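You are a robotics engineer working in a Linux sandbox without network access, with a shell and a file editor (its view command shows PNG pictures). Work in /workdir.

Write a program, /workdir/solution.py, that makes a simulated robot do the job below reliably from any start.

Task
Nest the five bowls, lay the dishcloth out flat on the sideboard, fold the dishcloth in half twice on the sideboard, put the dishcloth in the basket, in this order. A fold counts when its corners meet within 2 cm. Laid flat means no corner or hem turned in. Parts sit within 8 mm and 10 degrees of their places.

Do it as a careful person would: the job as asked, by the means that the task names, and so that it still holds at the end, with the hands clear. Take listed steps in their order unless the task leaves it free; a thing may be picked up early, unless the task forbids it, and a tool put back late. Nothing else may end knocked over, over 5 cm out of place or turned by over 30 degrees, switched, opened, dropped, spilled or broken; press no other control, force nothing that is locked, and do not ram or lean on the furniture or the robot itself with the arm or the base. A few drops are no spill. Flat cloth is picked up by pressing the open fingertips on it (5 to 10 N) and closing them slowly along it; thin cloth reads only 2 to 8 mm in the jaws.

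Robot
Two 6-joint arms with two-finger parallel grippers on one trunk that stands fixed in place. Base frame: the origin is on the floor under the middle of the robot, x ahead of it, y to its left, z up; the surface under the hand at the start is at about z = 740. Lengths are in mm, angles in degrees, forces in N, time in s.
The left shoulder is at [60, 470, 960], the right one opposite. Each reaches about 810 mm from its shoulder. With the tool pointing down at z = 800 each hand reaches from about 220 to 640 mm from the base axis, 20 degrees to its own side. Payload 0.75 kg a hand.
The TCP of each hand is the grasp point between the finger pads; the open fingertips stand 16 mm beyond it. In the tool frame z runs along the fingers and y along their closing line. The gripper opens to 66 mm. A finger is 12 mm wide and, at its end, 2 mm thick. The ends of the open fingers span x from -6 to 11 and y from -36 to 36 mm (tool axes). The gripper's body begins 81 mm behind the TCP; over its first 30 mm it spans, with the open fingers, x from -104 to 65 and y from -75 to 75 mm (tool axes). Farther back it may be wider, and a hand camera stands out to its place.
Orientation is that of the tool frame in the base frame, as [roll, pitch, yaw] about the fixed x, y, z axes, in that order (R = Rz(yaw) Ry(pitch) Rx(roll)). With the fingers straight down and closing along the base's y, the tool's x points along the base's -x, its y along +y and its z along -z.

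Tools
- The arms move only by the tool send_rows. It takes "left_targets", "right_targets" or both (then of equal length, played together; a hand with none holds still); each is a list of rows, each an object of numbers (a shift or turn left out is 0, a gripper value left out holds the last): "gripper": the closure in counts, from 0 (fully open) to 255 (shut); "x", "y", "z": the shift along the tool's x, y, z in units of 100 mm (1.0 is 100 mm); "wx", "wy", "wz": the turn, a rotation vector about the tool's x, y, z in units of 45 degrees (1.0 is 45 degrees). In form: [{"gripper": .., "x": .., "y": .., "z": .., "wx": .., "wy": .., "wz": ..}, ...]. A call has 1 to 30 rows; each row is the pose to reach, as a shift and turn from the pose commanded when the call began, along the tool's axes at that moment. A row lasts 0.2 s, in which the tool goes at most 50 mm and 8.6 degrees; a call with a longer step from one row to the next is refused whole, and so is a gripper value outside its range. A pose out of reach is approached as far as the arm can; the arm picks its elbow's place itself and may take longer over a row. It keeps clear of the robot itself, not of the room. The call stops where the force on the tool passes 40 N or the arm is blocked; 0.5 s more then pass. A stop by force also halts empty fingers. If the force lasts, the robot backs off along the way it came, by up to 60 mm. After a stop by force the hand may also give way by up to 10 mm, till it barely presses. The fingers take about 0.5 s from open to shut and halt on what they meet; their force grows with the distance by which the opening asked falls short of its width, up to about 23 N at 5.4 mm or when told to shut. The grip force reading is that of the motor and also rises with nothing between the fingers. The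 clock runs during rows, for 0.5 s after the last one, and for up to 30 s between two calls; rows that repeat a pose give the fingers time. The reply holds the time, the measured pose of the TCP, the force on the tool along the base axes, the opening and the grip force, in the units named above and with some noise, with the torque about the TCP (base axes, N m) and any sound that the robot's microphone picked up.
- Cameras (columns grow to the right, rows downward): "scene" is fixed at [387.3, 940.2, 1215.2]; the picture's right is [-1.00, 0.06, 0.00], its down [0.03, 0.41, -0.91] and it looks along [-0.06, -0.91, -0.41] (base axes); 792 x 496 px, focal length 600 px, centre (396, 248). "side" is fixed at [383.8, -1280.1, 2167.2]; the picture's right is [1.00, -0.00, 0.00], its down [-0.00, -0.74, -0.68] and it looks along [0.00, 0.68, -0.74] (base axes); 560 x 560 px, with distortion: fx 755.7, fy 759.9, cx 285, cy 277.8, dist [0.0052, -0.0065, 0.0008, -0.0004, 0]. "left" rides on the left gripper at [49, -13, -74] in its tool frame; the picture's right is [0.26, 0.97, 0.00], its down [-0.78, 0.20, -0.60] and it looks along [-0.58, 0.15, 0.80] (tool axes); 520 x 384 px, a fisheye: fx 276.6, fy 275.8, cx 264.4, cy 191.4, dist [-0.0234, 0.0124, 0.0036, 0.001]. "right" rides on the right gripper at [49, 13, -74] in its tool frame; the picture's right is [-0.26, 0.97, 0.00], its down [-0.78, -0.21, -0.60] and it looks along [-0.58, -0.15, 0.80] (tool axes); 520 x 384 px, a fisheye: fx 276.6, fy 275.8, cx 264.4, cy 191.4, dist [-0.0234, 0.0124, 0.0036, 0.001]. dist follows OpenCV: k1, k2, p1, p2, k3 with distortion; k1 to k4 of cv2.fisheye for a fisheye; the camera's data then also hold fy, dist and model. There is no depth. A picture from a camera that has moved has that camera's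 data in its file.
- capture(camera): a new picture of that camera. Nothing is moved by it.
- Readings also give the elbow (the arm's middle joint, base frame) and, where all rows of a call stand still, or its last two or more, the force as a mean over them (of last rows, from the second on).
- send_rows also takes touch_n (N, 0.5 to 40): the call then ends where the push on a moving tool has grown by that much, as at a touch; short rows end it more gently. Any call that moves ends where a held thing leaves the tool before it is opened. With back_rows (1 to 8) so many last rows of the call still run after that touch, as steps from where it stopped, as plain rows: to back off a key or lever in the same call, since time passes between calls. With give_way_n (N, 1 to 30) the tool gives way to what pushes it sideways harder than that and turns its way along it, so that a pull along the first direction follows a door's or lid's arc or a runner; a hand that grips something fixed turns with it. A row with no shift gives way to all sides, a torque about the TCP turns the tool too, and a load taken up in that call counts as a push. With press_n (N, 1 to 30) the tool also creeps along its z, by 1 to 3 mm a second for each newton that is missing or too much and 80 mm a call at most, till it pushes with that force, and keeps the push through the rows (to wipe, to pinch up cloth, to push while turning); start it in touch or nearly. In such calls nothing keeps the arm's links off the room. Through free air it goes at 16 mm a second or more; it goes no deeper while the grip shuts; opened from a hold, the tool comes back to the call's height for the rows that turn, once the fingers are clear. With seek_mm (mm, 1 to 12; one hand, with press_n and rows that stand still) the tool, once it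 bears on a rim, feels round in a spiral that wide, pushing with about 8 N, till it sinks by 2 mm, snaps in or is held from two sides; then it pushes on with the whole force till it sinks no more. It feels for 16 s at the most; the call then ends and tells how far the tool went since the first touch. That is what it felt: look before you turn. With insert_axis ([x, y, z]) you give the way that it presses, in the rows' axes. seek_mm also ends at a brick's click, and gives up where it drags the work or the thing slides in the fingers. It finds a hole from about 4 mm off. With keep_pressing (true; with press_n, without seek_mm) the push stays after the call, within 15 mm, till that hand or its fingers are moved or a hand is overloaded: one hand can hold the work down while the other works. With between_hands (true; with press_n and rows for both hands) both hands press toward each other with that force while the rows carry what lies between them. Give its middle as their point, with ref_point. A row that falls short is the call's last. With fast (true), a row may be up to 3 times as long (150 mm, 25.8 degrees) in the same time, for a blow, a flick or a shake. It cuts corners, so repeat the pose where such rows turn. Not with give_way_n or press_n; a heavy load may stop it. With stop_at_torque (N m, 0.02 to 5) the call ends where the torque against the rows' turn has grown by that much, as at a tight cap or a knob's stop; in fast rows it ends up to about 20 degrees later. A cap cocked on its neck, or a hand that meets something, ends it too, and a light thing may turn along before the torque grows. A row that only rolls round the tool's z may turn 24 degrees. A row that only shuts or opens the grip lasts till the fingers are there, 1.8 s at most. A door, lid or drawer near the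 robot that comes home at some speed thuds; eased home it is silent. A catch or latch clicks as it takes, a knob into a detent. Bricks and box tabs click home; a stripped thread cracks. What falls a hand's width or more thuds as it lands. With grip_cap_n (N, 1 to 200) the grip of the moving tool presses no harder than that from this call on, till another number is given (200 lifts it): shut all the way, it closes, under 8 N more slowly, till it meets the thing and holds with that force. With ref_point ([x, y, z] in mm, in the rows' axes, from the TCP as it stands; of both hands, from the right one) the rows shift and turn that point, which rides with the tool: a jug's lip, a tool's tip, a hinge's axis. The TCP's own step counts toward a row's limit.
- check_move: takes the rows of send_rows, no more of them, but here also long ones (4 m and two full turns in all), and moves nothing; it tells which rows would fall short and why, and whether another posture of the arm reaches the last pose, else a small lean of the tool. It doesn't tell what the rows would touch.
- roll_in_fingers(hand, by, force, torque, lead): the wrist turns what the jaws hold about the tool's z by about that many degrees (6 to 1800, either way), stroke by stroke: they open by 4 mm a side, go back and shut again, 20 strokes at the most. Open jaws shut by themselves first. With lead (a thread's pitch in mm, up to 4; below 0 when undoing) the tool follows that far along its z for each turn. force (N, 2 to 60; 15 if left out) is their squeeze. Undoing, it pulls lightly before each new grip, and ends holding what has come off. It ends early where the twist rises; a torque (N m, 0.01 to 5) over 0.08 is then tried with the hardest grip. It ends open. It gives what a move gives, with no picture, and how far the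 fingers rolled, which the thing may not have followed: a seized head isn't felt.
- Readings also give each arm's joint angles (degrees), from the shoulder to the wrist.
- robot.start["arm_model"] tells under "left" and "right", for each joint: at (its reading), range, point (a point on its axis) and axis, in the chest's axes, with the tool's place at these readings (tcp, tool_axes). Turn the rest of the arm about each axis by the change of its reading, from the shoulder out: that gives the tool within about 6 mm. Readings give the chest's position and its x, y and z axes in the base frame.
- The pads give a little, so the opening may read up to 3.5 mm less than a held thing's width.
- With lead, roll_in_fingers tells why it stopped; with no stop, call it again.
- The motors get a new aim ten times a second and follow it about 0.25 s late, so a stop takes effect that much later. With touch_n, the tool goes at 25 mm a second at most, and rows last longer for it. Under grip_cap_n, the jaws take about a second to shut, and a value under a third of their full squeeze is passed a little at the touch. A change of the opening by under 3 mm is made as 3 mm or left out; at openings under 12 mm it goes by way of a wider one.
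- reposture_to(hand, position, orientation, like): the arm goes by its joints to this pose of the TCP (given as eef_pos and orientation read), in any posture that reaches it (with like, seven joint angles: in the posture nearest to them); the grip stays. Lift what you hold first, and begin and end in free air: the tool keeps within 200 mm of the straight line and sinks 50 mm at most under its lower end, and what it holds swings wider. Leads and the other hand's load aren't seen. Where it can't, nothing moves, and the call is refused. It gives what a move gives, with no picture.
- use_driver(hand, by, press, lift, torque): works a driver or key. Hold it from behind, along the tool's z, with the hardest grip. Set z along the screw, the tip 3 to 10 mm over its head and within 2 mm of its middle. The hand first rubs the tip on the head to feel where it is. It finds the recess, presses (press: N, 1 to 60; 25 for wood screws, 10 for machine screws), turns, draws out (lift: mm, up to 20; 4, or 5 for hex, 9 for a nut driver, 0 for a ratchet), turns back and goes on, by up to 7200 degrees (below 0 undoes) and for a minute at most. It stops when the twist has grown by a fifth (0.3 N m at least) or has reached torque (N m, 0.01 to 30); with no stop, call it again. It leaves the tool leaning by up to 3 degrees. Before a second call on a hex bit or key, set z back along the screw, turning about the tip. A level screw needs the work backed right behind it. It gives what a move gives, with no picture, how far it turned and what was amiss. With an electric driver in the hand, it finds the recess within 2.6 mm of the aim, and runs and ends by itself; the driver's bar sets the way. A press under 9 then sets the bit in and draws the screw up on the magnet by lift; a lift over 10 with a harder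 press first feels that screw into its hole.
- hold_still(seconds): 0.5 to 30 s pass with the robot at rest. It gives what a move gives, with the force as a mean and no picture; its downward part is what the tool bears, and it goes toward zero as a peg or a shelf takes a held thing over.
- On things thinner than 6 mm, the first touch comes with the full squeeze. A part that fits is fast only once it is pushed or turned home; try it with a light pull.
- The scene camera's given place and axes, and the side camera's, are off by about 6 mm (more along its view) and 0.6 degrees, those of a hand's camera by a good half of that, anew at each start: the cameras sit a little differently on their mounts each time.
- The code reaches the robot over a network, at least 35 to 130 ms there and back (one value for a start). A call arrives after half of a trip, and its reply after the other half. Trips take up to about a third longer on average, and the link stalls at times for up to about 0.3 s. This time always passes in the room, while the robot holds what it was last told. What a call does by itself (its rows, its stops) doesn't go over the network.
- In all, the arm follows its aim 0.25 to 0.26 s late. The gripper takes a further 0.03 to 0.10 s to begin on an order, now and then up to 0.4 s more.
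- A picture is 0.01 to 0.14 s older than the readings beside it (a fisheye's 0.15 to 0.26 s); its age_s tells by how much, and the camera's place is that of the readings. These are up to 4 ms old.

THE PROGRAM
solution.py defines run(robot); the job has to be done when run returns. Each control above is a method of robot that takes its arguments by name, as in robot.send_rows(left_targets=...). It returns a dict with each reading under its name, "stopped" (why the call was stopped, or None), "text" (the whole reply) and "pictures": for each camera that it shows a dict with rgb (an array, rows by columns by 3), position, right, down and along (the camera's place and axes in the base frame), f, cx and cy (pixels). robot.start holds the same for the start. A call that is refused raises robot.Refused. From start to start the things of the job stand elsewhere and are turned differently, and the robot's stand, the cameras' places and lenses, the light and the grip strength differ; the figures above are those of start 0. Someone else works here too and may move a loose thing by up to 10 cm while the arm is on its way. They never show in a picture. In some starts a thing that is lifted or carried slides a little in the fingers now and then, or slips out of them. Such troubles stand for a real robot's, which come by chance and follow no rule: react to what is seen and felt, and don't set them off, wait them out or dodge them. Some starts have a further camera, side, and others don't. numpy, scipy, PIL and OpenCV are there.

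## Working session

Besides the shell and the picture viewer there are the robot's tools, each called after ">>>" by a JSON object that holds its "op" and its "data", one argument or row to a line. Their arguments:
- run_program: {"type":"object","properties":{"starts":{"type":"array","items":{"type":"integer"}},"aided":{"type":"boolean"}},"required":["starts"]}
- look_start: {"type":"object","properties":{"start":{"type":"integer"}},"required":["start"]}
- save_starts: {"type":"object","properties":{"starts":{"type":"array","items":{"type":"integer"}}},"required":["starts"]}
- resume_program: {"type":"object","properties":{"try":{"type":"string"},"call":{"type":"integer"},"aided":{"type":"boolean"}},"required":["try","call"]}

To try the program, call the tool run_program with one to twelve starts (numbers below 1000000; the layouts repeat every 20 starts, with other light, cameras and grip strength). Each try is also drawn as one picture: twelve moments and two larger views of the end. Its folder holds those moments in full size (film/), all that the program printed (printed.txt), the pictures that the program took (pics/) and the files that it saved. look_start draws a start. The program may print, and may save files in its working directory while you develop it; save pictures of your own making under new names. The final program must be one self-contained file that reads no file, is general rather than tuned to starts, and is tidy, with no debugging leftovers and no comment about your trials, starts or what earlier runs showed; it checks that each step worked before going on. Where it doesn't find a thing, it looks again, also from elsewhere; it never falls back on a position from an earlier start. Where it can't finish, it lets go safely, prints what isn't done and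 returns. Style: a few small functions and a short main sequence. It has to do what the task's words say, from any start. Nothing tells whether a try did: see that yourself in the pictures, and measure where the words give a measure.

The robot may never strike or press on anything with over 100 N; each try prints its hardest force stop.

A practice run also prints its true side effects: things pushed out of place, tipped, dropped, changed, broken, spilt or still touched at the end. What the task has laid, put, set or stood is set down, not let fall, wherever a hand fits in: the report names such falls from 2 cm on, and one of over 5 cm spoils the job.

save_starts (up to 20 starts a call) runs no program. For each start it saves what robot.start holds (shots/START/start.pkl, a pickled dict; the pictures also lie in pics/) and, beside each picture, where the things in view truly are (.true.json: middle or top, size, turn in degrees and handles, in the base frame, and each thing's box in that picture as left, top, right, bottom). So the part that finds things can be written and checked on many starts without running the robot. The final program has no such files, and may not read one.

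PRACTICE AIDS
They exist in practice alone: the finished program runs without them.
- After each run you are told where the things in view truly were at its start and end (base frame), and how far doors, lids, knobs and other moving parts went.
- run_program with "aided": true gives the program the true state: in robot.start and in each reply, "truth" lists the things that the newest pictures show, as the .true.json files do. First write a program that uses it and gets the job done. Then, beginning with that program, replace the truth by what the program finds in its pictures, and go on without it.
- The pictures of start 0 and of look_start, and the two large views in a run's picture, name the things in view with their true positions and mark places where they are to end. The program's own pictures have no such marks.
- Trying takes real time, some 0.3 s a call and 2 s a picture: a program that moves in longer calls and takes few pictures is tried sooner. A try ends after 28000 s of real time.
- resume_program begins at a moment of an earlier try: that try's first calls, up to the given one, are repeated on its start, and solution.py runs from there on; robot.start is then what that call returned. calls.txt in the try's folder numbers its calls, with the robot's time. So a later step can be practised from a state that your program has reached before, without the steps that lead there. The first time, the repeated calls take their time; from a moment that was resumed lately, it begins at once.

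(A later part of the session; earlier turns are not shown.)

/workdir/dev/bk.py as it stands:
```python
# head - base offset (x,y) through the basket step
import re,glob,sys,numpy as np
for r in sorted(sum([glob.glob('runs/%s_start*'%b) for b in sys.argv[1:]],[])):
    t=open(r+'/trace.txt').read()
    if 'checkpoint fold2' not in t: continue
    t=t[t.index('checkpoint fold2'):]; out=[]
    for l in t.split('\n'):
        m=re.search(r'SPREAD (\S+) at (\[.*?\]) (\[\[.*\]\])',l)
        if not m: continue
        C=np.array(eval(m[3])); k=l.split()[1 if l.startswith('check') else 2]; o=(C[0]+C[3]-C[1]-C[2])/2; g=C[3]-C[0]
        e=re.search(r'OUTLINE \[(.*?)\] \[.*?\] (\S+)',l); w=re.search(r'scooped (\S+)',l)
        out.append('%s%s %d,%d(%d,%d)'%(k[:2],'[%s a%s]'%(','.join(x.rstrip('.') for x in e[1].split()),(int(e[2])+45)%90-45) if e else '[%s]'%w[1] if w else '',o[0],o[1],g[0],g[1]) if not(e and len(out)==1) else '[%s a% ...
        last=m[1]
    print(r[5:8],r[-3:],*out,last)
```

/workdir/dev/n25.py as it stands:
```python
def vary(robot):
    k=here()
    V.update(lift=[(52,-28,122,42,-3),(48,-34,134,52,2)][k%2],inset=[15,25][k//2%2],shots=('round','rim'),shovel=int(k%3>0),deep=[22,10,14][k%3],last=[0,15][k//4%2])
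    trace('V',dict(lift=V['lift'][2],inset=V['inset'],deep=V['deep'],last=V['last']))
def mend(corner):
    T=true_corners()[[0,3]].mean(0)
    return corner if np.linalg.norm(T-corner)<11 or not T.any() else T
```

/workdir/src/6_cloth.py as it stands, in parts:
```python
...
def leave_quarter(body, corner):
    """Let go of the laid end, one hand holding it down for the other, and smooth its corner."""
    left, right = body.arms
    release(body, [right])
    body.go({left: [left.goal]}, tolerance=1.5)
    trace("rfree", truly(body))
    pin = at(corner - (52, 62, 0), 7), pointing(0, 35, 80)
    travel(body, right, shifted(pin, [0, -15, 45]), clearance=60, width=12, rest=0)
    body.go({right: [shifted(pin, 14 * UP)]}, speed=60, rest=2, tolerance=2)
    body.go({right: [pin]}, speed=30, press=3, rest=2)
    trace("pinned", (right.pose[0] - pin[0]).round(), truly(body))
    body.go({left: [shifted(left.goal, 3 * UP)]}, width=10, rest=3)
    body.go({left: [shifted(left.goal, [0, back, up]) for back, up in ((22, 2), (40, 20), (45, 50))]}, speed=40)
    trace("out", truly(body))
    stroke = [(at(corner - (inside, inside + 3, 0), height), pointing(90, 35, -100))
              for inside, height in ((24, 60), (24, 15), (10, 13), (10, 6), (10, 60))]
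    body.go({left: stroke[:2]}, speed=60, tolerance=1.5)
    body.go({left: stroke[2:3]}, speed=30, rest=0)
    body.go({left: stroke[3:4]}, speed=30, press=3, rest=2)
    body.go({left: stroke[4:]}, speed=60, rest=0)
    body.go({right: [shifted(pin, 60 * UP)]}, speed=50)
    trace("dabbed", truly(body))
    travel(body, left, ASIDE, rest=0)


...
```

```bash
cd /workdir && sed -i 's/pin = at(corner - (52, 62, 0), 7), pointing(0, 35, 80)/pin = at(corner - (58, 72, 0), 7), pointing(0, 35, 80)/' src/6_cloth.py && sh dev/build.sh n25.py && cat src/5_cloth_view.py
```

```text
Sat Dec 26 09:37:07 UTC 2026
# ---------------------------------------------------------------- seeing the cloth and the basket

LENGTH, BREADTH = 360.0, 280.0                # of the cloth
BASKET = np.array([271.0, 221.0, 43.0])       # its rim's length, breadth and height
CHECK = 20.0                                  # side of the cloth's checks; it creases along their borders


def nearest_border(view, point, heading):
    """The border between checks that passes a point most closely, across a heading; None if unclear."""
    along, aside = np.meshgrid(np.arange(-40, 40.0), np.arange(-14, 15.0, 2))
    hidden = view.hidden().astype(np.float32)
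    redness = np.log((view.rgb[..., 0] + 5) / (view.rgb[..., 1] + 5))
    best = 0.0
    for slant in np.arange(-0.3, 0.31, 0.06):
        pixels = view.pixels(point + (along + slant * aside)[..., None] * level(heading)
                             + aside[..., None] * level(heading + 90))
        weight = (1 - sample(hidden, pixels)) * np.cos(along * np.pi / 82)
        values = sample(redness, pixels)
        values -= (values * weight).sum(1, keepdims=True) / (weight.sum(1, keepdims=True) + 1e-6)
        wave = (values * weight * np.exp(1j * np.pi * along / CHECK)).sum()
        clarity = abs(wave) / np.sqrt((values ** 2 * weight).sum() * weight.sum() + 1e-6)
        if clarity > best:
            best, offset = clarity, (np.angle(wave) / np.pi * CHECK) % CHECK - CHECK / 2
    return point + offset * level(heading) if best > 0.4 else None


class Plan:
    """A view laid out on a level over the sideboard, a pixel to the mm, and the cloth in it."""
    LOW, SIZE = np.array([200, -560]), (480, 1000)

    def __init__(self, view, body, height=3.0, red=0.36):
        self.view, self.height = view, height
        xy = np.moveaxis(np.indices(self.SIZE), 0, -1) + self.LOW
        pixels = view.pixels(np.dstack([xy, np.full(self.SIZE, TOP + height)]))
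        self.seen = sample((~view.hidden()).astype(np.float32), pixels) > 0.9
        logs = np.log(sample(view.rgb, pixels) + 4)
        self.redness, self.warmth = logs[..., 0] - logs[..., 1], logs[..., 1] - logs[..., 2]
        board = self.seen & (xy[..., 0] > body.front + 3) & (xy[..., 0] < body.wall - 3)
        for bowl_height in (0, 50):
            spots = xy + (view.eye[:2] - xy) * (bowl_height - height) / (view.eye[2] - TOP - height)
            board &= np.linalg.norm(spots - body.bowls[0].place[:2], axis=-1) > 62
        checks = shrink(board & (self.redness - self.warmth > red), 2)
        self.cloth = np.zeros(self.SIZE, bool)
        if checks.sum() > 300:
            cool = board & (self.warmth < np.median(self.warmth[checks]) + 0.12)
            near = cv2.distanceTransform((~checks).astype(np.uint8), cv2.DIST_L2, 3) < 42
            _, labels = cv2.connectedComponents(grow(shrink(cool & near, 2), 2).astype(np.uint8))
            self.cloth = (np.bincount(labels[checks], minlength=labels.max() + 1) > 200)[labels] & (labels > 0)
        self.points = np.argwhere(self.cloth) + self.LOW

    def probe(self, image, points):
        return sample(image.astype(np.float32), np.atleast_2d(points[..., :2] - self.LOW)[..., ::-1])

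    def shows(self, point):
        """Whether all is in view for some way round a point."""
        return self.probe(shrink(self.seen, 8), point[None, None]).item() > 0.5

    def edge(self, point, heading):
        """Where the cloth's red and pink checks end on the way from a point of it toward a heading."""
        along, aside = np.meshgrid(np.arange(0, 220.0), np.arange(-20, 21.0, 2))
        band = point + along[..., None] * level(heading) + aside[..., None] * level(heading + 90)
        dyed = self.probe(self.cloth & grow(shrink(self.redness - self.warmth > 0.07, 2), 2), band) > 0.5
        return point + (np.percentile((dyed * along).max(1), 75) + 1.5) * level(heading)

    def corner(self, heading):
        """The cloth's outermost point toward a heading."""
        reach = self.points @ level(heading)[:2]
        return at(self.points[reach > reach.max() - 2].mean(0) + 2 * level(heading)[:2], self.height)

    def basket(self):
        """Middle and heading of the basket, whose wicker is yellower than the wood; None if not seen."""
        yellowness = cv2.GaussianBlur(self.warmth - self.redness, (0, 0), 1.5)
        bare = self.seen & ~grow(self.cloth, 4)
        wood, wicker = np.percentile(yellowness[bare & (self.warmth > 0.25)], (15, 90))
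        votes = np.clip(3 * (yellowness - wood) / (wicker - wood + 1e-6) - 1.3, -1, 1) * bare
        best, found = 0.3, None
        for heading in range(-20, 21, 2):
            outline = cv2.boxPoints(((150, 170), tuple(BASKET[1::-1]), -heading)) * 16
            stencil = cv2.fillPoly(np.zeros((340, 300), np.float32), [outline.astype(np.int32)], 1, shift=4)
            scores = cv2.matchTemplate(votes.astype(np.float32), stencil / stencil.sum(), cv2.TM_CCORR)
            if scores.max() > best:
                best = scores.max()
                found = at(self.LOW + np.unravel_index(scores.argmax(), scores.shape) + (170, 150)), heading
        return found


def find_cloth(body):
    """A plan that shows the cloth, from over the middle of the sideboard or else from its ends."""
    for arm, xy in ((body.right, (410, -50)), (body.left, (410, 150)), (body.right, (410, -280))):
        plan = Plan(overlook(body, arm, at(xy), 360), body)
        if len(plan.points) > 5000:
            return plan
    raise Unfinished("the dishcloth was not found")


def see_corner(body, heading, guess):
    """The cloth's corner toward a heading, looked at from over it, and the plan that shows it."""
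    for _ in range(4):
        plan = Plan(overlook(body, body.left if heading > 0 else body.right, guess, 260), body)
        corner = (plan if len(plan.points) > 2000 else find_cloth(body)).corner(heading)
        trace("corner", heading, guess[:2].round(), corner[:2].round(), plan.shows(corner), truly(body, corner))
        if plan.shows(corner) and apart(corner, guess) < 70:
            return corner, plan
        guess = corner
    raise Mishap("a corner of the dishcloth could not be seen")


def check_fold(plan, size):
    """Middle and heading of the folded cloth in a plan, if its outline has the size that it should."""
    if len(plan.points) < 5000:
        raise Mishap("the folded dishcloth is not where it was laid")
    middle, sides, angle = cv2.minAreaRect(plan.points.astype(np.float32))
    trace("OUTLINE", np.round(middle), np.round(sides), round(angle), len(plan.points), truly())
    if abs(np.sort(sides) - size).max() > 45:
        raise Mishap("a fold did not come out even")
    return at(middle), (angle + 45) % 90 - 45


def find_basket(body):
    """Middle and heading of the basket, looked at from over it."""
    point = at((440, -330))
    for other in (at((440, -220)), at((380, -400)), at((500, -330)), point):
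        found = Plan(overlook(body, body.right, point - [25, 0, 0], 310), body, BASKET[2]).basket()
        trace("basket", found)
        if found and apart(found[0], point) < 50:
            return found
        point = found[0] if found else other
    raise Unfinished("the basket was not found")
```

>>> {"op": "run_program", "data": {
  "starts": [164,165,166,167,168,169,170,171,172,173,174,175],
  "aided": true
}}

```text
start 164: the program ran to its end; ended at 574 s after 377 calls; force stops 0; side effects: none; picture: runs/100_start164/film.png
truly, at the start (base frame, mm): blue prep bowl middle [356.0, 196.0, 765.0], turned -73.0 degrees; green prep bowl middle [559.0, 363.0, 763.0], turned -86.0 degrees; yellow prep bowl middle [376.0, 356.0, 761.0], turned -78.0 degrees; orange prep bowl middle [485.0, 147.0, 759.0], turned -86.0 degrees; red prep bowl middle [547.0, 260.0, 757.0], turned -86.0 degrees; dishcloth middle [417.0, -28.0, 753.0], its own corners [[337.0, 77.0, 741.0], [332.0, -116.0, 741.0], [520.0, -131.0, 751.0], [513.0, 60.0, 741.0]], 40% lying open; sideboard top [448.0, -30.0, 740.0], turned 90.0 degrees; cloth basket top [440.0, -355.0, 744.0], turned -90.0 degrees; basket middle [440.0, -355.0, 762.0], turned -90.0 degrees
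truly, at the end (base frame, mm): blue prep bowl middle [357.0, 366.0, 765.0], turned -74.0 degrees; green prep bowl middle [360.0, 365.0, 767.0], turned -71.0 degrees; yellow prep bowl middle [361.0, 369.0, 769.0], turned -80.0 degrees; orange prep bowl middle [359.0, 369.0, 771.0], turned -95.0 degrees; red prep bowl middle [360.0, 369.0, 773.0], turned -96.0 degrees; dishcloth middle [438.0, -370.0, 749.0], its own corners [[500.0, -262.0, 745.0], [499.0, -297.0, 746.0], [503.0, -300.0, 745.0], [500.0, -281.0, 750.0]], 28% lying open; sideboard top [448.0, -30.0, 740.0], turned 90.0 degrees; cloth basket top [440.0, -355.0, 744.0], turned -90.0 degrees; basket middle [440.0, -355.0, 762.0], turned -90.0 degrees

start 165: the program ran to its end; ended at 596 s after 424 calls; force stops 0; side effects: none; picture: runs/100_start165/film.png
truly, at the start (base frame, mm): blue prep bowl middle [349.0, 220.0, 765.0], turned -79.0 degrees; green prep bowl middle [564.0, 353.0, 763.0], turned -88.0 degrees; yellow prep bowl middle [439.0, 371.0, 761.0], turned -97.0 degrees; orange prep bowl middle [465.0, 184.0, 759.0], turned -82.0 degrees; red prep bowl middle [554.0, 176.0, 757.0], turned -100.0 degrees; dishcloth middle [417.0, -28.0, 753.0], its own corners [[337.0, 77.0, 741.0], [332.0, -116.0, 741.0], [520.0, -131.0, 751.0], [513.0, 60.0, 741.0]], 40% lying open; sideboard top [448.0, -30.0, 740.0], turned 90.0 degrees; cloth basket top [440.0, -355.0, 744.0], turned -90.0 degrees; basket middle [440.0, -355.0, 762.0], turned -90.0 degrees
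truly, at the end (base frame, mm): blue prep bowl middle [347.0, 366.0, 765.0], turned -79.0 degrees; green prep bowl middle [350.0, 363.0, 767.0], turned -101.0 degrees; yellow prep bowl middle [348.0, 367.0, 769.0], turned -100.0 degrees; orange prep bowl middle [346.0, 367.0, 771.0], turned -77.0 degrees; red prep bowl middle [348.0, 365.0, 773.0], turned -161.0 degrees; dishcloth middle [439.0, -367.0, 749.0], its own corners [[496.0, -264.0, 745.0], [499.0, -278.0, 747.0], [510.0, -291.0, 745.0], [498.0, -289.0, 752.0]], 27% lying open; sideboard top [448.0, -30.0, 740.0], turned 90.0 degrees; cloth basket top [439.0, -362.0, 744.0], turned -90.0 degrees; basket middle [439.0, -362.0, 762.0], turned -90.0 degrees

start 166: the program ran to its end; ended at 547 s after 384 calls; force stops 0; side effects: none; picture: runs/100_start166/film.png
truly, at the start (base frame, mm): blue prep bowl middle [333.0, 319.0, 765.0], turned -86.0 degrees; green prep bowl middle [570.0, 343.0, 763.0], turned -83.0 degrees; yellow prep bowl middle [452.0, 373.0, 761.0], turned -89.0 degrees; orange prep bowl middle [452.0, 210.0, 759.0], turned -85.0 degrees; red prep bowl middle [587.0, 139.0, 757.0], turned -119.0 degrees; dishcloth middle [417.0, -28.0, 753.0], its own corners [[337.0, 77.0, 741.0], [332.0, -116.0, 741.0], [520.0, -131.0, 751.0], [513.0, 60.0, 741.0]], 40% lying open; sideboard top [448.0, -30.0, 740.0], turned 90.0 degrees; cloth basket top [440.0, -355.0, 744.0], turned -90.0 degrees; basket middle [440.0, -355.0, 762.0], turned -90.0 degrees
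truly, at the end (base frame, mm): blue prep bowl middle [333.0, 367.0, 765.0], turned -86.0 degrees; green prep bowl middle [333.0, 367.0, 767.0], turned -53.0 degrees; yellow prep bowl middle [334.0, 371.0, 769.0], turned -90.0 degrees; orange prep bowl middle [330.0, 374.0, 771.0], turned -83.0 degrees; red prep bowl middle [335.0, 375.0, 773.0], turned -167.0 degrees; dishcloth middle [428.0, -347.0, 750.0], its own corners [[487.0, -252.0, 763.0], [464.0, -253.0, 752.0], [496.0, -262.0, 745.0], [488.0, -268.0, 751.0]], 28% lying open; sideboard top [448.0, -30.0, 740.0], turned 90.0 degrees; cloth basket top [440.0, -355.0, 744.0], turned -90.0 degrees; basket middle [440.0, -355.0, 762.0], turned -90.0 degrees

start 167: the program ran to its end; ended at 204 s after 149 calls; force stops 0; side effects: none; picture: runs/100_start167/film.png
truly, at the start (base frame, mm): blue prep bowl middle [338.0, 272.0, 765.0], turned -76.0 degrees; green prep bowl middle [545.0, 360.0, 763.0], turned -85.0 degrees; yellow prep bowl middle [373.0, 383.0, 761.0], turned -89.0 degrees; orange prep bowl middle [482.0, 211.0, 759.0], turned -81.0 degrees; red prep bowl middle [570.0, 263.0, 757.0], turned -101.0 degrees; dishcloth middle [417.0, -27.0, 753.0], its own corners [[337.0, 77.0, 741.0], [332.0, -116.0, 741.0], [520.0, -131.0, 751.0], [513.0, 61.0, 741.0]], 40% lying open; sideboard top [448.0, -30.0, 740.0], turned 90.0 degrees; cloth basket top [440.0, -355.0, 744.0], turned -90.0 degrees
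truly, at the end (base frame, mm): blue prep bowl middle [338.0, 272.0, 765.0], turned -76.0 degrees; green prep bowl middle [339.0, 276.0, 767.0], turned -73.0 degrees; yellow prep bowl middle [339.0, 273.0, 769.0], turned -92.0 degrees; orange prep bowl middle [340.0, 270.0, 771.0], turned -75.0 degrees; red prep bowl middle [570.0, 263.0, 757.0], turned -101.0 degrees; dishcloth middle [417.0, -27.0, 753.0], its own corners [[337.0, 77.0, 741.0], [332.0, -116.0, 741.0], [520.0, -131.0, 751.0], [513.0, 61.0, 741.0]], 40% lying open; sideboard top [448.0, -30.0, 740.0], turned 90.0 degrees; cloth basket top [440.0, -355.0, 744.0], turned -90.0 degrees; basket middle [440.0, -355.0, 762.0], turned -90.0 degrees
Not done: the red bowl could not be lined up.

start 168: the program ran to its end; ended at 535 s after 360 calls; force stops 0; side effects: none; picture: runs/100_start168/film.png
truly, at the start (base frame, mm): blue prep bowl middle [350.0, 206.0, 765.0], turned -69.0 degrees; green prep bowl middle [558.0, 355.0, 763.0], turned -92.0 degrees; yellow prep bowl middle [393.0, 367.0, 761.0], turned -106.0 degrees; orange prep bowl middle [503.0, 128.0, 759.0], turned -60.0 degrees; red prep bowl middle [480.0, 223.0, 757.0], turned -98.0 degrees; dishcloth middle [417.0, -28.0, 753.0], its own corners [[337.0, 77.0, 741.0], [332.0, -116.0, 741.0], [520.0, -131.0, 751.0], [513.0, 60.0, 741.0]], 40% lying open; sideboard top [448.0, -30.0, 740.0], turned 90.0 degrees; cloth basket top [440.0, -355.0, 744.0], turned -90.0 degrees; basket middle [440.0, -355.0, 762.0], turned -90.0 degrees
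truly, at the end (base frame, mm): blue prep bowl middle [351.0, 366.0, 765.0], turned -66.0 degrees; green prep bowl middle [352.0, 367.0, 767.0], turned -77.0 degrees; yellow prep bowl middle [352.0, 371.0, 769.0], turned -104.0 degrees; orange prep bowl middle [353.0, 371.0, 771.0], turned -105.0 degrees; red prep bowl middle [351.0, 368.0, 773.0], turned -92.0 degrees; dishcloth middle [436.0, -371.0, 750.0], its own corners [[507.0, -284.0, 753.0], [489.0, -289.0, 747.0], [495.0, -285.0, 745.0], [511.0, -301.0, 758.0]], 27% lying open; sideboard top [448.0, -30.0, 740.0], turned 90.0 degrees; cloth basket top [440.0, -355.0, 744.0], turned -90.0 degrees; basket middle [440.0, -355.0, 762.0], turned -90.0 degrees

start 169: the program ran to its end; ended at 565 s after 394 calls; force stops 0; side effects: none; picture: runs/100_start169/film.png
truly, at the start (base frame, mm): blue prep bowl middle [341.0, 278.0, 765.0], turned -96.0 degrees; green prep bowl middle [551.0, 367.0, 763.0], turned -95.0 degrees; yellow prep bowl middle [439.0, 359.0, 761.0], turned -89.0 degrees; orange prep bowl middle [472.0, 264.0, 759.0], turned -90.0 degrees; red prep bowl middle [559.0, 148.0, 757.0], turned -79.0 degrees; dishcloth middle [417.0, -28.0, 753.0], its own corners [[337.0, 77.0, 741.0], [332.0, -116.0, 741.0], [520.0, -131.0, 751.0], [513.0, 60.0, 741.0]], 40% lying open; sideboard top [448.0, -30.0, 740.0], turned 90.0 degrees; cloth basket top [440.0, -355.0, 744.0], turned -90.0 degrees; basket middle [440.0, -355.0, 762.0], turned -90.0 degrees
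truly, at the end (base frame, mm): blue prep bowl middle [341.0, 364.0, 765.0], turned -96.0 degrees; green prep bowl middle [342.0, 365.0, 767.0], turned -81.0 degrees; yellow prep bowl middle [342.0, 366.0, 769.0], turned -91.0 degrees; orange prep bowl middle [343.0, 371.0, 771.0], turned -90.0 degrees; red prep bowl middle [341.0, 367.0, 773.0], turned -171.0 degrees; dishcloth middle [433.0, -383.0, 752.0], its own corners [[491.0, -294.0, 747.0], [496.0, -297.0, 747.0], [498.0, -297.0, 745.0], [492.0, -308.0, 751.0]], 25% lying open; sideboard top [448.0, -30.0, 740.0], turned 90.0 degrees; cloth basket top [440.0, -355.0, 744.0], turned -90.0 degrees; basket middle [440.0, -355.0, 762.0], turned -90.0 degrees

start 170: the program ran to its end; ended at 515 s after 356 calls; force stops 0; side effects: none; picture: runs/100_start170/film.png
truly, at the start (base frame, mm): blue prep bowl middle [324.0, 262.0, 765.0], turned -92.0 degrees; green prep bowl middle [546.0, 371.0, 763.0], turned -88.0 degrees; yellow prep bowl middle [426.0, 379.0, 761.0], turned -89.0 degrees; orange prep bowl middle [589.0, 123.0, 759.0], turned -88.0 degrees; red prep bowl middle [532.0, 273.0, 757.0], turned -73.0 degrees; dishcloth middle [417.0, -28.0, 753.0], its own corners [[337.0, 77.0, 741.0], [332.0, -116.0, 741.0], [520.0, -131.0, 751.0], [513.0, 60.0, 741.0]], 40% lying open; sideboard top [448.0, -30.0, 740.0], turned 90.0 degrees; cloth basket top [440.0, -355.0, 744.0], turned -90.0 degrees
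truly, at the end (base frame, mm): blue prep bowl middle [324.0, 367.0, 765.0], turned -94.0 degrees; green prep bowl middle [322.0, 370.0, 767.0], turned -56.0 degrees; yellow prep bowl middle [319.0, 374.0, 769.0], turned -96.0 degrees; orange prep bowl middle [321.0, 372.0, 771.0], turned -146.0 degrees; red prep bowl middle [322.0, 373.0, 773.0], turned -67.0 degrees; dishcloth middle [412.0, 12.0, 750.0], its own corners [[533.0, 40.0, 750.0], [417.0, 108.0, 741.0], [432.0, 87.0, 741.0], [534.0, 33.0, 758.0]], 27% lying open; sideboard top [448.0, -30.0, 740.0], turned 90.0 degrees; cloth basket top [440.0, -355.0, 744.0], turned -90.0 degrees; basket middle [440.0, -355.0, 762.0], turned -90.0 degrees
Not done: an arm was stopped on its way.

start 171: the program ran to its end; ended at 542 s after 365 calls; force stops 0; side effects: none; picture: runs/100_start171/film.png
truly, at the start (base frame, mm): blue prep bowl middle [356.0, 245.0, 765.0], turned -89.0 degrees; green prep bowl middle [555.0, 349.0, 763.0], turned -82.0 degrees; yellow prep bowl middle [326.0, 363.0, 761.0], turned -91.0 degrees; orange prep bowl middle [484.0, 244.0, 759.0], turned -91.0 degrees; red prep bowl middle [562.0, 166.0, 757.0], turned -91.0 degrees; dishcloth middle [417.0, -27.0, 753.0], its own corners [[337.0, 77.0, 741.0], [332.0, -116.0, 741.0], [520.0, -131.0, 751.0], [513.0, 61.0, 741.0]], 40% lying open; sideboard top [448.0, -30.0, 740.0], turned 90.0 degrees; cloth basket top [440.0, -355.0, 744.0], turned -90.0 degrees; basket middle [440.0, -355.0, 762.0], turned -90.0 degrees
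truly, at the end (base frame, mm): blue prep bowl middle [355.0, 366.0, 765.0], turned -86.0 degrees; green prep bowl middle [356.0, 366.0, 767.0], turned -67.0 degrees; yellow prep bowl middle [357.0, 370.0, 769.0], turned -90.0 degrees; orange prep bowl middle [356.0, 368.0, 771.0], turned -88.0 degrees; red prep bowl middle [355.0, 365.0, 773.0], turned -161.0 degrees; dishcloth middle [428.0, -370.0, 749.0], its own corners [[506.0, -256.0, 745.0], [457.0, -297.0, 747.0], [472.0, -311.0, 745.0], [508.0, -275.0, 747.0]], 33% lying open; sideboard top [448.0, -30.0, 740.0], turned 90.0 degrees; cloth basket top [440.0, -355.0, 744.0], turned -90.0 degrees; basket middle [440.0, -355.0, 762.0], turned -90.0 degrees

start 172: the program ran to its end; ended at 554 s after 389 calls; force stops 0; side effects: none; picture: runs/100_start172/film.png
truly, at the start (base frame, mm): blue prep bowl middle [343.0, 242.0, 765.0], turned -107.0 degrees; green prep bowl middle [566.0, 363.0, 763.0], turned -101.0 degrees; yellow prep bowl middle [401.0, 369.0, 761.0], turned -70.0 degrees; orange prep bowl middle [474.0, 144.0, 759.0], turned -56.0 degrees; red prep bowl middle [582.0, 176.0, 757.0], turned -100.0 degrees; dishcloth middle [417.0, -27.0, 753.0], its own corners [[337.0, 77.0, 741.0], [332.0, -116.0, 741.0], [520.0, -131.0, 751.0], [513.0, 61.0, 741.0]], 40% lying open; sideboard top [448.0, -30.0, 740.0], turned 90.0 degrees; cloth basket top [440.0, -355.0, 744.0], turned -90.0 degrees; basket middle [440.0, -355.0, 762.0], turned -90.0 degrees
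truly, at the end (base frame, mm): blue prep bowl middle [345.0, 365.0, 765.0], turned -105.0 degrees; green prep bowl middle [347.0, 365.0, 767.0], turned -87.0 degrees; yellow prep bowl middle [348.0, 369.0, 769.0], turned -65.0 degrees; orange prep bowl middle [346.0, 367.0, 771.0], turned -78.0 degrees; red prep bowl middle [348.0, 370.0, 773.0], turned -47.0 degrees; dishcloth middle [423.0, -352.0, 750.0], its own corners [[486.0, -267.0, 748.0], [471.0, -258.0, 747.0], [482.0, -258.0, 745.0], [486.0, -280.0, 757.0]], 28% lying open; sideboard top [448.0, -30.0, 740.0], turned 90.0 degrees; cloth basket top [440.0, -355.0, 744.0], turned -90.0 degrees; basket middle [440.0, -355.0, 762.0], turned -90.0 degrees

start 173: the program ran to its end; ended at 448 s after 313 calls; force stops 3, the hardest at 40 N; side effects: none; picture: runs/100_start173/film.png
truly, at the start (base frame, mm): blue prep bowl middle [351.0, 196.0, 765.0], turned -73.0 degrees; green prep bowl middle [561.0, 363.0, 763.0], turned -86.0 degrees; yellow prep bowl middle [393.0, 359.0, 761.0], turned -106.0 degrees; orange prep bowl middle [473.0, 212.0, 759.0], turned -88.0 degrees; red prep bowl middle [583.0, 139.0, 757.0], turned -56.0 degrees; dishcloth middle [417.0, -27.0, 753.0], its own corners [[337.0, 77.0, 741.0], [332.0, -116.0, 741.0], [520.0, -131.0, 751.0], [513.0, 61.0, 741.0]], 40% lying open; sideboard top [448.0, -30.0, 740.0], turned 90.0 degrees; cloth basket top [440.0, -355.0, 744.0], turned -90.0 degrees; basket middle [440.0, -355.0, 762.0], turned -90.0 degrees
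truly, at the end (base frame, mm): blue prep bowl middle [352.0, 365.0, 765.0], turned -75.0 degrees; green prep bowl middle [353.0, 367.0, 767.0], turned -72.0 degrees; yellow prep bowl middle [354.0, 370.0, 769.0], turned -107.0 degrees; orange prep bowl middle [351.0, 369.0, 771.0], turned -83.0 degrees; red prep bowl middle [354.0, 370.0, 773.0], turned -7.0 degrees; dishcloth middle [426.0, 6.0, 751.0], its own corners [[551.0, -24.0, 757.0], [440.0, 100.0, 742.0], [444.0, 93.0, 741.0], [549.0, -40.0, 749.0]], 28% lying open; sideboard top [448.0, -30.0, 740.0], turned 90.0 degrees; cloth basket top [440.0, -355.0, 744.0], turned -90.0 degrees; basket middle [440.0, -355.0, 762.0], turned -90.0 degrees
Not done: an arm was stopped on its way.

start 174: the program ran to its end; ended at 517 s after 349 calls; force stops 0; side effects: none; picture: runs/100_start174/film.png
truly, at the start (base frame, mm): blue prep bowl middle [333.0, 201.0, 765.0], turned -99.0 degrees; green prep bowl middle [572.0, 354.0, 763.0], turned -90.0 degrees; yellow prep bowl middle [464.0, 382.0, 761.0], turned -90.0 degrees; orange prep bowl middle [504.0, 167.0, 759.0], turned -80.0 degrees; red prep bowl middle [545.0, 250.0, 757.0], turned -77.0 degrees; dishcloth middle [417.0, -27.0, 753.0], its own corners [[337.0, 77.0, 741.0], [332.0, -116.0, 741.0], [520.0, -131.0, 751.0], [513.0, 61.0, 741.0]], 40% lying open; sideboard top [448.0, -30.0, 740.0], turned 90.0 degrees; cloth basket top [440.0, -355.0, 744.0], turned -90.0 degrees; basket middle [440.0, -355.0, 762.0], turned -90.0 degrees
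truly, at the end (base frame, mm): blue prep bowl middle [333.0, 365.0, 765.0], turned -101.0 degrees; green prep bowl middle [337.0, 367.0, 767.0], turned -61.0 degrees; yellow prep bowl middle [336.0, 371.0, 769.0], turned -89.0 degrees; orange prep bowl middle [332.0, 368.0, 771.0], turned -109.0 degrees; red prep bowl middle [335.0, 370.0, 773.0], turned -51.0 degrees; dishcloth middle [417.0, 13.0, 749.0], its own corners [[535.0, 38.0, 741.0], [437.0, 105.0, 742.0], [442.0, 95.0, 741.0], [534.0, 26.0, 751.0]], 28% lying open; sideboard top [448.0, -30.0, 740.0], turned 90.0 degrees; cloth basket top [440.0, -355.0, 744.0], turned -90.0 degrees; basket middle [440.0, -355.0, 762.0], turned -90.0 degrees
Not done: an arm was stopped on its way.

start 175: the program ran to its end; ended at 556 s after 371 calls; force stops 0; side effects: none; picture: runs/100_start175/film.png
truly, at the start (base frame, mm): blue prep bowl middle [358.0, 226.0, 765.0], turned -93.0 degrees; green prep bowl middle [552.0, 358.0, 763.0], turned -93.0 degrees; yellow prep bowl middle [417.0, 358.0, 761.0], turned -78.0 degrees; orange prep bowl middle [481.0, 238.0, 759.0], turned -82.0 degrees; red prep bowl middle [537.0, 131.0, 757.0], turned -105.0 degrees; dishcloth middle [417.0, -28.0, 753.0], its own corners [[337.0, 77.0, 741.0], [332.0, -116.0, 741.0], [520.0, -131.0, 751.0], [513.0, 60.0, 741.0]], 40% lying open; sideboard top [448.0, -30.0, 740.0], turned 90.0 degrees; cloth basket top [440.0, -355.0, 744.0], turned -90.0 degrees; basket middle [440.0, -355.0, 762.0], turned -90.0 degrees
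truly, at the end (base frame, mm): blue prep bowl middle [357.0, 364.0, 765.0], turned -94.0 degrees; green prep bowl middle [361.0, 366.0, 767.0], turned -96.0 degrees; yellow prep bowl middle [362.0, 368.0, 769.0], turned -80.0 degrees; orange prep bowl middle [360.0, 367.0, 771.0], turned -81.0 degrees; red prep bowl middle [357.0, 364.0, 773.0], turned -164.0 degrees; dishcloth middle [432.0, -363.0, 750.0], its own corners [[485.0, -256.0, 745.0], [506.0, -288.0, 747.0], [509.0, -291.0, 745.0], [490.0, -284.0, 750.0]], 28% lying open; sideboard top [448.0, -30.0, 740.0], turned 90.0 degrees; cloth basket top [440.0, -355.0, 744.0], turned -90.0 degrees; basket middle [440.0, -355.0, 762.0], turned -90.0 degrees
```

```bash
cd /workdir && python3 dev/row.py V,fold1,raised:L,round:t,in:t,spread:L,turn:N 100; echo; python3 dev/row.py low:c,rfree:c,pinned:c,out:c,dabbed:c,fold2 100; echo; python3 dev/bk.py 100
```

```text
100 164 122,15,14,15 - fol(1,-2|0,0) rai(4,-6) rou26[0.370.42-0.83][0.910.0.41] in2.4[[10,22],[11,16]] spr(5,-6) tur(8,-11|NR 436,98)
100 165 134,15,22,15 - fol(3,-3|1,-1) rai(6,-6) rou14[0.40.42-0.82][0.90.0.44] in2.5[[10,25],[13,17]] spr(3,-9) tur(10,-11|NR 428,109)
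100 166 122,25,10,15 - fol(1,-4|2,0) rai(1,-5) rou20[0.410.36-0.84][0.90.0.44] in2.5[[24,25],[22,18]] spr(1,-12) tur(25,-20|NR 448,110)
100_start167 no flat
100 168 122,15,22,0 - fol(4,-7|2,2) rai(1,-6) rou22[0.450.35-0.82][0.880.0.48] in2.6[[15,21],[13,15]] spr(4,-5) tur(8,-2|NR 446,97)
100 169 134,15,10,0 - fol(1,-2|2,2) rai(6,-5) rou12[0.40.44-0.8][0.890.0.45] in2.4[[14,19],[14,12]] spr(1,-7) tur(1,-3|NR 468,103)
100 170 122,25,14,0 - fol(0,-1|1,0) rai(3,-5) rou16[0.350.39-0.85][0.930.0.38] in2.6[[23,22],[22,16]] spr(3,-6) tur(16,-21|NR 417,107)
100 171 134,25,22,0 - fol(2,-2|2,-2) rai(7,-6) rou8[0.270.54-0.79][0.950.0.33] in2.5[[21,27],[26,17]] spr(8,-10) tur(11,-13|NR 427,97)
100 172 122,15,10,15 - fol(3,-3|2,0) rai(8,-8) rou26[0.10.42-0.9][0.990.0.11] in2.6[[16,19],[16,9]] spr(-2,-10) tur(12,-6|NR 437,102)
100 173 134,15,14,15 - fol(1,1|2,1) rai(5,-5) rou10[0.410.46-0.79][0.890.0.46] in2.4[[13,23],[15,17]] spr(5,-5) tur(4,-7|NR 440,100)
100 174 122,25,22,15 - fol(0,-4|1,-1) rai(1,-6) rou16[0.380.39-0.84][0.910.0.42] in2.4[[26,21],[26,11]] spr(3,-9) tur(5,-10|NR 437,104)
100 175 134,25,10,15 - fol(2,-7|-4,-5) rai(5,-9) rou6[0.420.49-0.76][0.880.0.48] in2.4[[24,21],[27,9]] spr(4,-12) tur(5,-8|NR 442,105)

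100 164 122,15,14,15 low30.5 -4,-4 -2,12 6,2 -1,-10 rfr29.7 3,-2 -7,11 1,0 2,-10 pin29.7 3,-1 -7,11 1,0 2,-10 out33.0 0,11 -3,-5 5,-16 -3,9 dab49.0 -8,24 1,-11 9,-22 -2,9 fol49.0
100 165 134,15,22,15 low34.2 -2,-4 -6,15 6,3 2,-13 rfr36.8 -1,-6 -4,16 6,4 -1,-16 pin37.9 -1,-5 -5,16 6,5 -1,-16 out15.6 1,1 -6,5 5,-6 -1,-1 dab15.6 4,2 -7,4 4,-7 0,2 fol15.6
100 166 122,25,10,15 low51.4 7,-7 -20,22 5,4 8,-18 rfr56.5 8,-7 -22,24 6,3 10,-19 pin57.1 8,-8 -22,24 5,2 9,-20 out38.1 12,1 -24,10 4,-9 8,-1 dab34.7 11,9 -23,2 5,-17 8,5 fol34.7
100_start167 no flat
100 168 122,15,22,0 low24.6 0,-5 -6,8 2,5 4,-9 rfr26.5 4,-5 -8,8 0,6 4,-10 pin31.4 3,-6 -8,10 1,8 4,-11 out15.4 4,0 -9,2 0,0 6,0 dab15.1 5,0 -9,1 -1,-1 6,1 fol15.1
100 169 134,15,10,0 low27.1 -3,-4 1,9 2,7 -1,-11 rfr25.6 -1,-4 1,9 2,6 -1,-10 pin25.1 -2,-4 1,8 2,6 -2,-11 out8.8 -3,4 2,2 3,-2 -1,-4 dab8.3 -3,3 2,0 3,-1 -1,-3 fol8.3
100 170 122,25,14,0 low(3,-6|16,-20) rfr(3,-6|16,-20) pin(2,-6|16,-20) out(1,-7|15,-21) - -
100 171 134,25,22,0 low82.0 16,-22 -25,32 -15,20 23,-30 rfr82.0 16,-21 -25,32 -15,20 23,-30 pin83.7 17,-22 -26,32 -15,20 24,-30 out75.1 11,-7 -20,16 -9,4 17,-12 dab88.9 18,-19 -28,34 -17,21 27,-35 fol88.9
100 172 122,15,10,15 low30.9 8,-4 -12,11 -2,5 6,-12 rfr33.5 9,-4 -13,11 -2,6 7,-13 pin36.8 8,-5 -14,13 -2,7 6,-14 out20.2 7,0 -12,4 0,-2 6,-2 dab20.1 8,0 -12,2 -2,-3 6,2 fol20.1
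100 173 134,15,14,15 - - - - - -
100 174 122,25,22,15 low(5,-8|5,-10) rfr(1,-8|6,-10) pin(1,-8|5,-10) out(0,-11|5,-10) - -
100 175 134,25,10,15 low31.6 -3,-3 -2,13 4,5 2,-14 rfr29.5 -5,-3 0,12 4,4 0,-14 pin29.5 -4,-3 0,12 4,4 0,-14 out19.7 -6,5 1,2 6,-6 -2,0 dab11.6 -2,3 0,1 4,-6 -2,1 fol11.6

100 164 fo -10,33(6,-15) [379,28 a6] no -9,32(7,-15) sc[3.3] -10,32(4,-16) ri 0,27(-1,-18) OU[443,-364 a1] 0,27(0,-19) 38.1
100 165 fo 3,3(-4,0) [388,39 a3] no 1,5(-8,5) sc[9.4] 0,5(-10,5) ri -6,3(2,-18) OU[444,-367 a4] -7,8(2,-24) 30.4
100 166 fo 18,14(-3,-4) [399,29 a-1] no 19,14(-3,-6) sc[8.4] 19,13(-2,-6) ri 8,-2(0,-6) OU[433,-358 a7] 7,-2(1,-16) 34.0
100 168 fo 10,0(1,1) [397,18 a-1] no 12,-2(0,2) sc[4.1] 8,-1(-3,2) ri 17,-6(3,-16) OU[438,-371 a3] 17,-5(4,-17) 27.4
100 169 fo -4,0(2,-6) [405,22 a0] no -4,0(2,-8) sc[3.1] -4,-3(2,-14) ri -5,-3(-1,-14) OU[439,-382 a3] -5,-4(1,-14) 14.6
100 171 fo 45,-54(9,-16) [396,19 a-13] no 41,-54(3,-15) sc[3.2] 41,-56(2,-18) ri 43,25(2,-5) OU[422,-363 a1] 42,38(2,-19) 64.7
100 172 fo 14,1(-2,2) [389,23 a0] no 12,0(-1,8) sc[9.6] 11,1(-1,7) ri 10,-8(0,-12) OU[426,-352 a5] 9,-15(0,-13) 28.4
100 175 fo -4,4(0,-2) [380,31 a0] no -5,4(1,-2) sc[3.8] -6,4(0,-4) ri -20,13(4,-14) OU[428,-365 a1] -20,19(4,-28) 42.4
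```

```bash
cd /workdir && for s in 170 173 174; do echo == $s; sed -n '/checkpoint fold1/,$p' runs/100_start$s/trace.txt | cut -c1-220; done; echo == 167; tail -12 runs/100_start167/trace.txt | cut -c1-200
```

```text
== 170
378 #258 checkpoint fold1 | GAPS [0, -1, 2] [1, 0, 2] NL [473, 134, 741] NR [473, -226, 741] top 757 open 0.52
385 #261 OUTLINE [413. -49.] [152. 360.] 0 40557 | GAPS [0, -1, 2] [1, 0, 2] NL [473, 134, 741] NR [473, -226, 741] top 757 open 0.52
389 #264 crease [393.3 128.7 740. ] [349.8 110.7 745. ] | GAPS [0, -1, 2] [1, 0, 2] NL [473, 134, 741] NR [473, -226, 741] top 757 open 0.52
407 #276 scooped 2.6 [-0.6  1.   1.9] | GAPS [-6, -2, 2] [1, 1, 1] NL [469, 136, 741] NR [473, -223, 741] top 757 open 0.50
415 #283 raised | GAPS [3, -5, 1] [1, 0, 1] NL [446, 146, 760] NR [475, -212, 741] top 875 open 0.38
421 #287 hanging [  41.   64. -100.] [ 0.  0. -5.] [[1, 0, -1], [5, -6, 0]] | GAPS [4, -6, 1] [1, 1, 1] NL [444, 147, 761] NR [475, -212, 741] top 875 open 0.38
426 #290 round 16 [ 0.35  0.39 -0.85] [0.93 0.   0.38] | GAPS [4, -5, 0] [2, 0, 1] NL [443, 147, 762] NR [475, -211, 741] top 876 open 0.38
429 #292 in 2.6 [[23, 22], [22, 16]] | GAPS [4, -6, 0] [1, 1, 1] NL [439, 148, 761] NR [476, -210, 741] top 877 open 0.37
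434 #297 spread 105 | GAPS [3, -6, -1] [2, 1, 1] NL [475, 119, 886] NR [469, -156, 741] top 908 open 0.41
439 #300 hang | GAPS [4, -7, -2] [2, -26, -7] NL [473, 204, 1086] NR [444, 211, 750] top 1105 open 0.07
449 #306 turn [451. -81. 880.] | GAPS [4, -7, -1] [16, -21, 0] NL [471, -69, 887] NR [417, 107, 741] top 914 open 0.32
462 #317 hover 490 [515.  14. 743.] [[-98.0, 93.0], [-82.0, 72.0]] | GAPS [4, -7, -1] [16, -21, 0] NL [510, 75, 817] NR [417, 107, 741] top 826 open 0.31
467 #322 hover 520.0 [533.  14. 743.] [[-116.0, 93.0], [-100.0, 73.0]] | GAPS [4, -7, -1] [16, -20, 0] NL [540, 75, 815] NR [417, 107, 741] top 825 open 0.31
469 #325 hover 520.0 [542.  25. 743.] [[-125.0, 82.0], [-109.0, 62.0]] | GAPS [4, -7, 0] [16, -20, 0] NL [539, 76, 814] NR [417, 107, 741] top 826 open 0.31
478 #332 low [517.  -3. 753.] | GAPS [3, -6, 0] [16, -20, 0] NL [537, 8, 760] NR [417, 107, 741] top 778 open 0.27
487 #340 rfree | GAPS [3, -6, 0] [16, -20, 0] NL [538, 8, 761] NR [417, 107, 741] top 775 open 0.27
495 #344 pinned [-1.  0.  1.] | GAPS [2, -6, 0] [16, -20, 0] NL [538, 8, 761] NR [417, 107, 741] top 775 open 0.27
500 #346 out | GAPS [1, -7, 2] [15, -21, 0] NL [536, 31, 757] NR [417, 108, 741] top 774 open 0.27
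511 #354 !! send_rows left hand out of reach, approached as far as the arm can: row 1 (row 1: joint 2 at its end (1 is at the shoulder); short by 13.0 mm and 1.0 degrees)
511 #354 UNFINISHED an arm was stopped on its way
== 173
349 #243 checkpoint fold1 | GAPS [1, 1, 2] [2, 1, 1] NL [479, 134, 741] NR [479, -225, 741] top 757 open 0.52
357 #246 OUTLINE [414. -45.] [151. 365.] 1 44716 | GAPS [1, 1, 2] [2, 1, 1] NL [479, 134, 741] NR [479, -225, 741] top 757 open 0.52
361 #249 crease [393.9 130.2 740. ] [346.4 112.2 745. ] | GAPS [1, 1, 2] [2, 1, 1] NL [479, 134, 741] NR [479, -225, 741] top 757 open 0.52
375 #258 scooped 2.4 [-0.2  0.9  2.8] | GAPS [-5, 0, 2] [2, 2, 1] NL [473, 137, 741] NR [480, -219, 741] top 757 open 0.51
382 #264 raised | GAPS [5, -5, -1] [2, 2, 1] NL [442, 153, 781] NR [484, -200, 741] top 889 open 0.38
388 #268 hanging [ 36.  75. -95.] [ 0.  0. -4.] [[11, 0, 2], [16, -5, 1]] | GAPS [5, -5, -1] [2, 2, 1] NL [440, 153, 781] NR [484, -200, 741] top 890 open 0.38
393 #271 round 10 [ 0.41  0.46 -0.79] [0.89 0.   0.46] | GAPS [5, -5, -1] [2, 2, 1] NL [440, 153, 782] NR [484, -200, 741] top 891 open 0.38
395 #273 in 2.4 [[13, 23], [15, 17]] | GAPS [5, -5, -3] [2, 1, 1] NL [448, 150, 787] NR [484, -199, 741] top 892 open 0.39
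400 #278 spread 116 | GAPS [5, -5, -1] [2, 2, 1] NL [479, 127, 889] NR [480, -156, 741] top 905 open 0.41
406 #281 hang | GAPS [6, -4, -2] [-5, -18, -4] NL [481, 210, 1088] NR [458, 206, 745] top 1102 open 0.07
416 #287 turn [465. -78. 876.] | GAPS [6, -4, 0] [4, -7, -1] NL [480, -62, 887] NR [440, 100, 742] top 914 open 0.31
426 #296 hover 490 [516.  10. 743.] [[-76.0, 90.0], [-72.0, 83.0]] | GAPS [5, -4, -1] [4, -7, -1] NL [506, 80, 820] NR [440, 100, 742] top 825 open 0.30
430 #301 hover 520.0 [539.   9. 743.] [[-99.0, 91.0], [-95.0, 84.0]] | GAPS [5, -4, 0] [4, -7, -1] NL [536, 80, 819] NR [440, 100, 742] top 825 open 0.30
434 #306 hover 520.0 [544.  22. 743.] [[-104.0, 78.0], [-100.0, 71.0]] | GAPS [5, -4, 0] [4, -7, -1] NL [536, 79, 819] NR [440, 100, 742] top 825 open 0.30
436 #307 !! send_rows stopped in row 6 (left hand): the force on the tool passed its limit at 40 N (the readings are from after the stop); the commanded pose is now the measured one
437 #308 !! send_rows stopped in row 3 (left hand): the force on the tool passed its limit at 40 N (the readings are from after the stop); the commanded pose is now the measured one
438 #309 !! send_rows stopped in row 4 (left hand): the force on the tool passed its limit at 40 N (the readings are from after the stop); the commanded pose is now the measured one
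438 #309 UNFINISHED an arm was stopped on its way
440 #310 !! send_rows stopped in row 1 (left hand): the force on the tool changed by as much as was asked; the commanded pose now lies on the row's line, as far along as the tool got
== 174
366 #241 checkpoint fold1 | GAPS [0, -4, 2] [1, -1, 2] NL [475, 139, 741] NR [476, -222, 741] top 758 open 0.51
374 #244 OUTLINE [412. -46.] [152. 362.] 1 39851 | GAPS [0, -4, 2] [1, -1, 2] NL [475, 139, 741] NR [476, -222, 741] top 758 open 0.51
378 #247 crease [392.4 131.1 740. ] [345.9 113.1 745. ] | GAPS [0, -4, 2] [1, -1, 2] NL [475, 139, 741] NR [476, -222, 741] top 758 open 0.51
399 #262 scooped 2.2 [0.1 0.  5.4] | GAPS [-6, -3, 2] [2, -1, 2] NL [469, 141, 741] NR [476, -217, 741] top 758 open 0.52
407 #268 raised | GAPS [1, -6, 1] [2, -1, 2] NL [452, 147, 758] NR [477, -212, 741] top 871 open 0.41
413 #272 hanging [  46.   66. -100.] [ 0. -0. -1.] [[6, -1, -1], [8, -8, 0]] | GAPS [2, -7, 1] [2, -1, 2] NL [450, 149, 761] NR [477, -210, 741] top 875 open 0.40
418 #275 round 16 [ 0.38  0.39 -0.84] [0.91 0.   0.42] | GAPS [3, -7, 1] [2, 0, 2] NL [443, 150, 760] NR [477, -209, 741] top 877 open 0.40
421 #277 in 2.4 [[26, 21], [26, 11]] | GAPS [4, -9, -2] [2, -1, 2] NL [448, 149, 763] NR [477, -208, 741] top 878 open 0.39
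426 #282 spread 109 | GAPS [3, -9, -2] [2, 0, 2] NL [480, 121, 882] NR [473, -154, 741] top 905 open 0.40
432 #285 hang | GAPS [4, -8, -4] [-3, -4, -5] NL [481, 200, 1085] NR [447, 191, 746] top 1106 open 0.07
442 #291 turn [453. -83. 879.] | GAPS [3, -9, -2] [5, -10, -1] NL [480, -72, 882] NR [437, 104, 742] top 915 open 0.33
455 #302 hover 490 [510.  10. 743.] [[-73.0, 95.0], [-68.0, 85.0]] | GAPS [4, -8, -3] [5, -10, -1] NL [514, 75, 812] NR [437, 105, 742] top 822 open 0.30
463 #310 hover 520.0 [541.  25. 743.] [[-104.0, 80.0], [-99.0, 70.0]] | GAPS [4, -8, -3] [5, -10, -1] NL [543, 75, 812] NR [437, 105, 742] top 821 open 0.32
471 #318 hover 520.0 [543.  22. 743.] [[-106.0, 83.0], [-101.0, 73.0]] | GAPS [5, -9, -2] [5, -10, -1] NL [542, 75, 814] NR [437, 105, 742] top 822 open 0.31
488 #332 low [517.  -7. 754.] | GAPS [5, -8, -3] [5, -10, -1] NL [541, 5, 759] NR [437, 105, 742] top 778 open 0.28
494 #337 rfree | GAPS [1, -8, -3] [6, -10, -1] NL [546, 8, 758] NR [436, 105, 742] top 774 open 0.28
502 #342 pinned [ 2. -1.  1.] | GAPS [1, -8, -3] [5, -10, -1] NL [545, 6, 759] NR [437, 105, 742] top 775 open 0.28
507 #344 out | GAPS [0, -11, 8] [5, -10, -1] NL [544, 25, 751] NR [437, 105, 742] top 773 open 0.29
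512 #346 !! send_rows left hand out of reach, approached as far as the arm can: row 1 (row 1: joint 2 at its end (1 is at the shoulder); short by 11.0 mm and 1.0 degrees)
513 #347 !! send_rows left hand out of reach, approached as far as the arm can: row 1 (row 1: joint 2 at its end (1 is at the shoulder); short by 8.0 mm and 1.0 degrees)
513 #347 UNFINISHED an arm was stopped on its way
== 167
115 #82 nested yellow [-0.1 -1.4  7.8]
123 #89 MOVED orange [487. 213. 740.] [487. 213. 740.]
125 #91 pick orange [487.5 212.9 740. ] [ 0.5 -0.3  0. ] (75, 1, 0)
139 #103 watch [0. 0. 0.]
143 #107 held orange 11
149 #112 nested orange [ 1.2 -2.6 11.7]
161 #119 MOVED red [578. 267. 740.] [574. 266. 740.]
171 #126 MOVED red [574. 266. 740.] [574. 266. 740.]
183 #135 MOVED red [574. 266. 740.] [574. 266. 740.]
192 #141 MOVED red [574. 266. 740.] [574. 266. 740.]
202 #147 MOVED red [574. 266. 740.] [574. 266. 740.]
202 #147 UNFINISHED the red bowl could not be lined up
```

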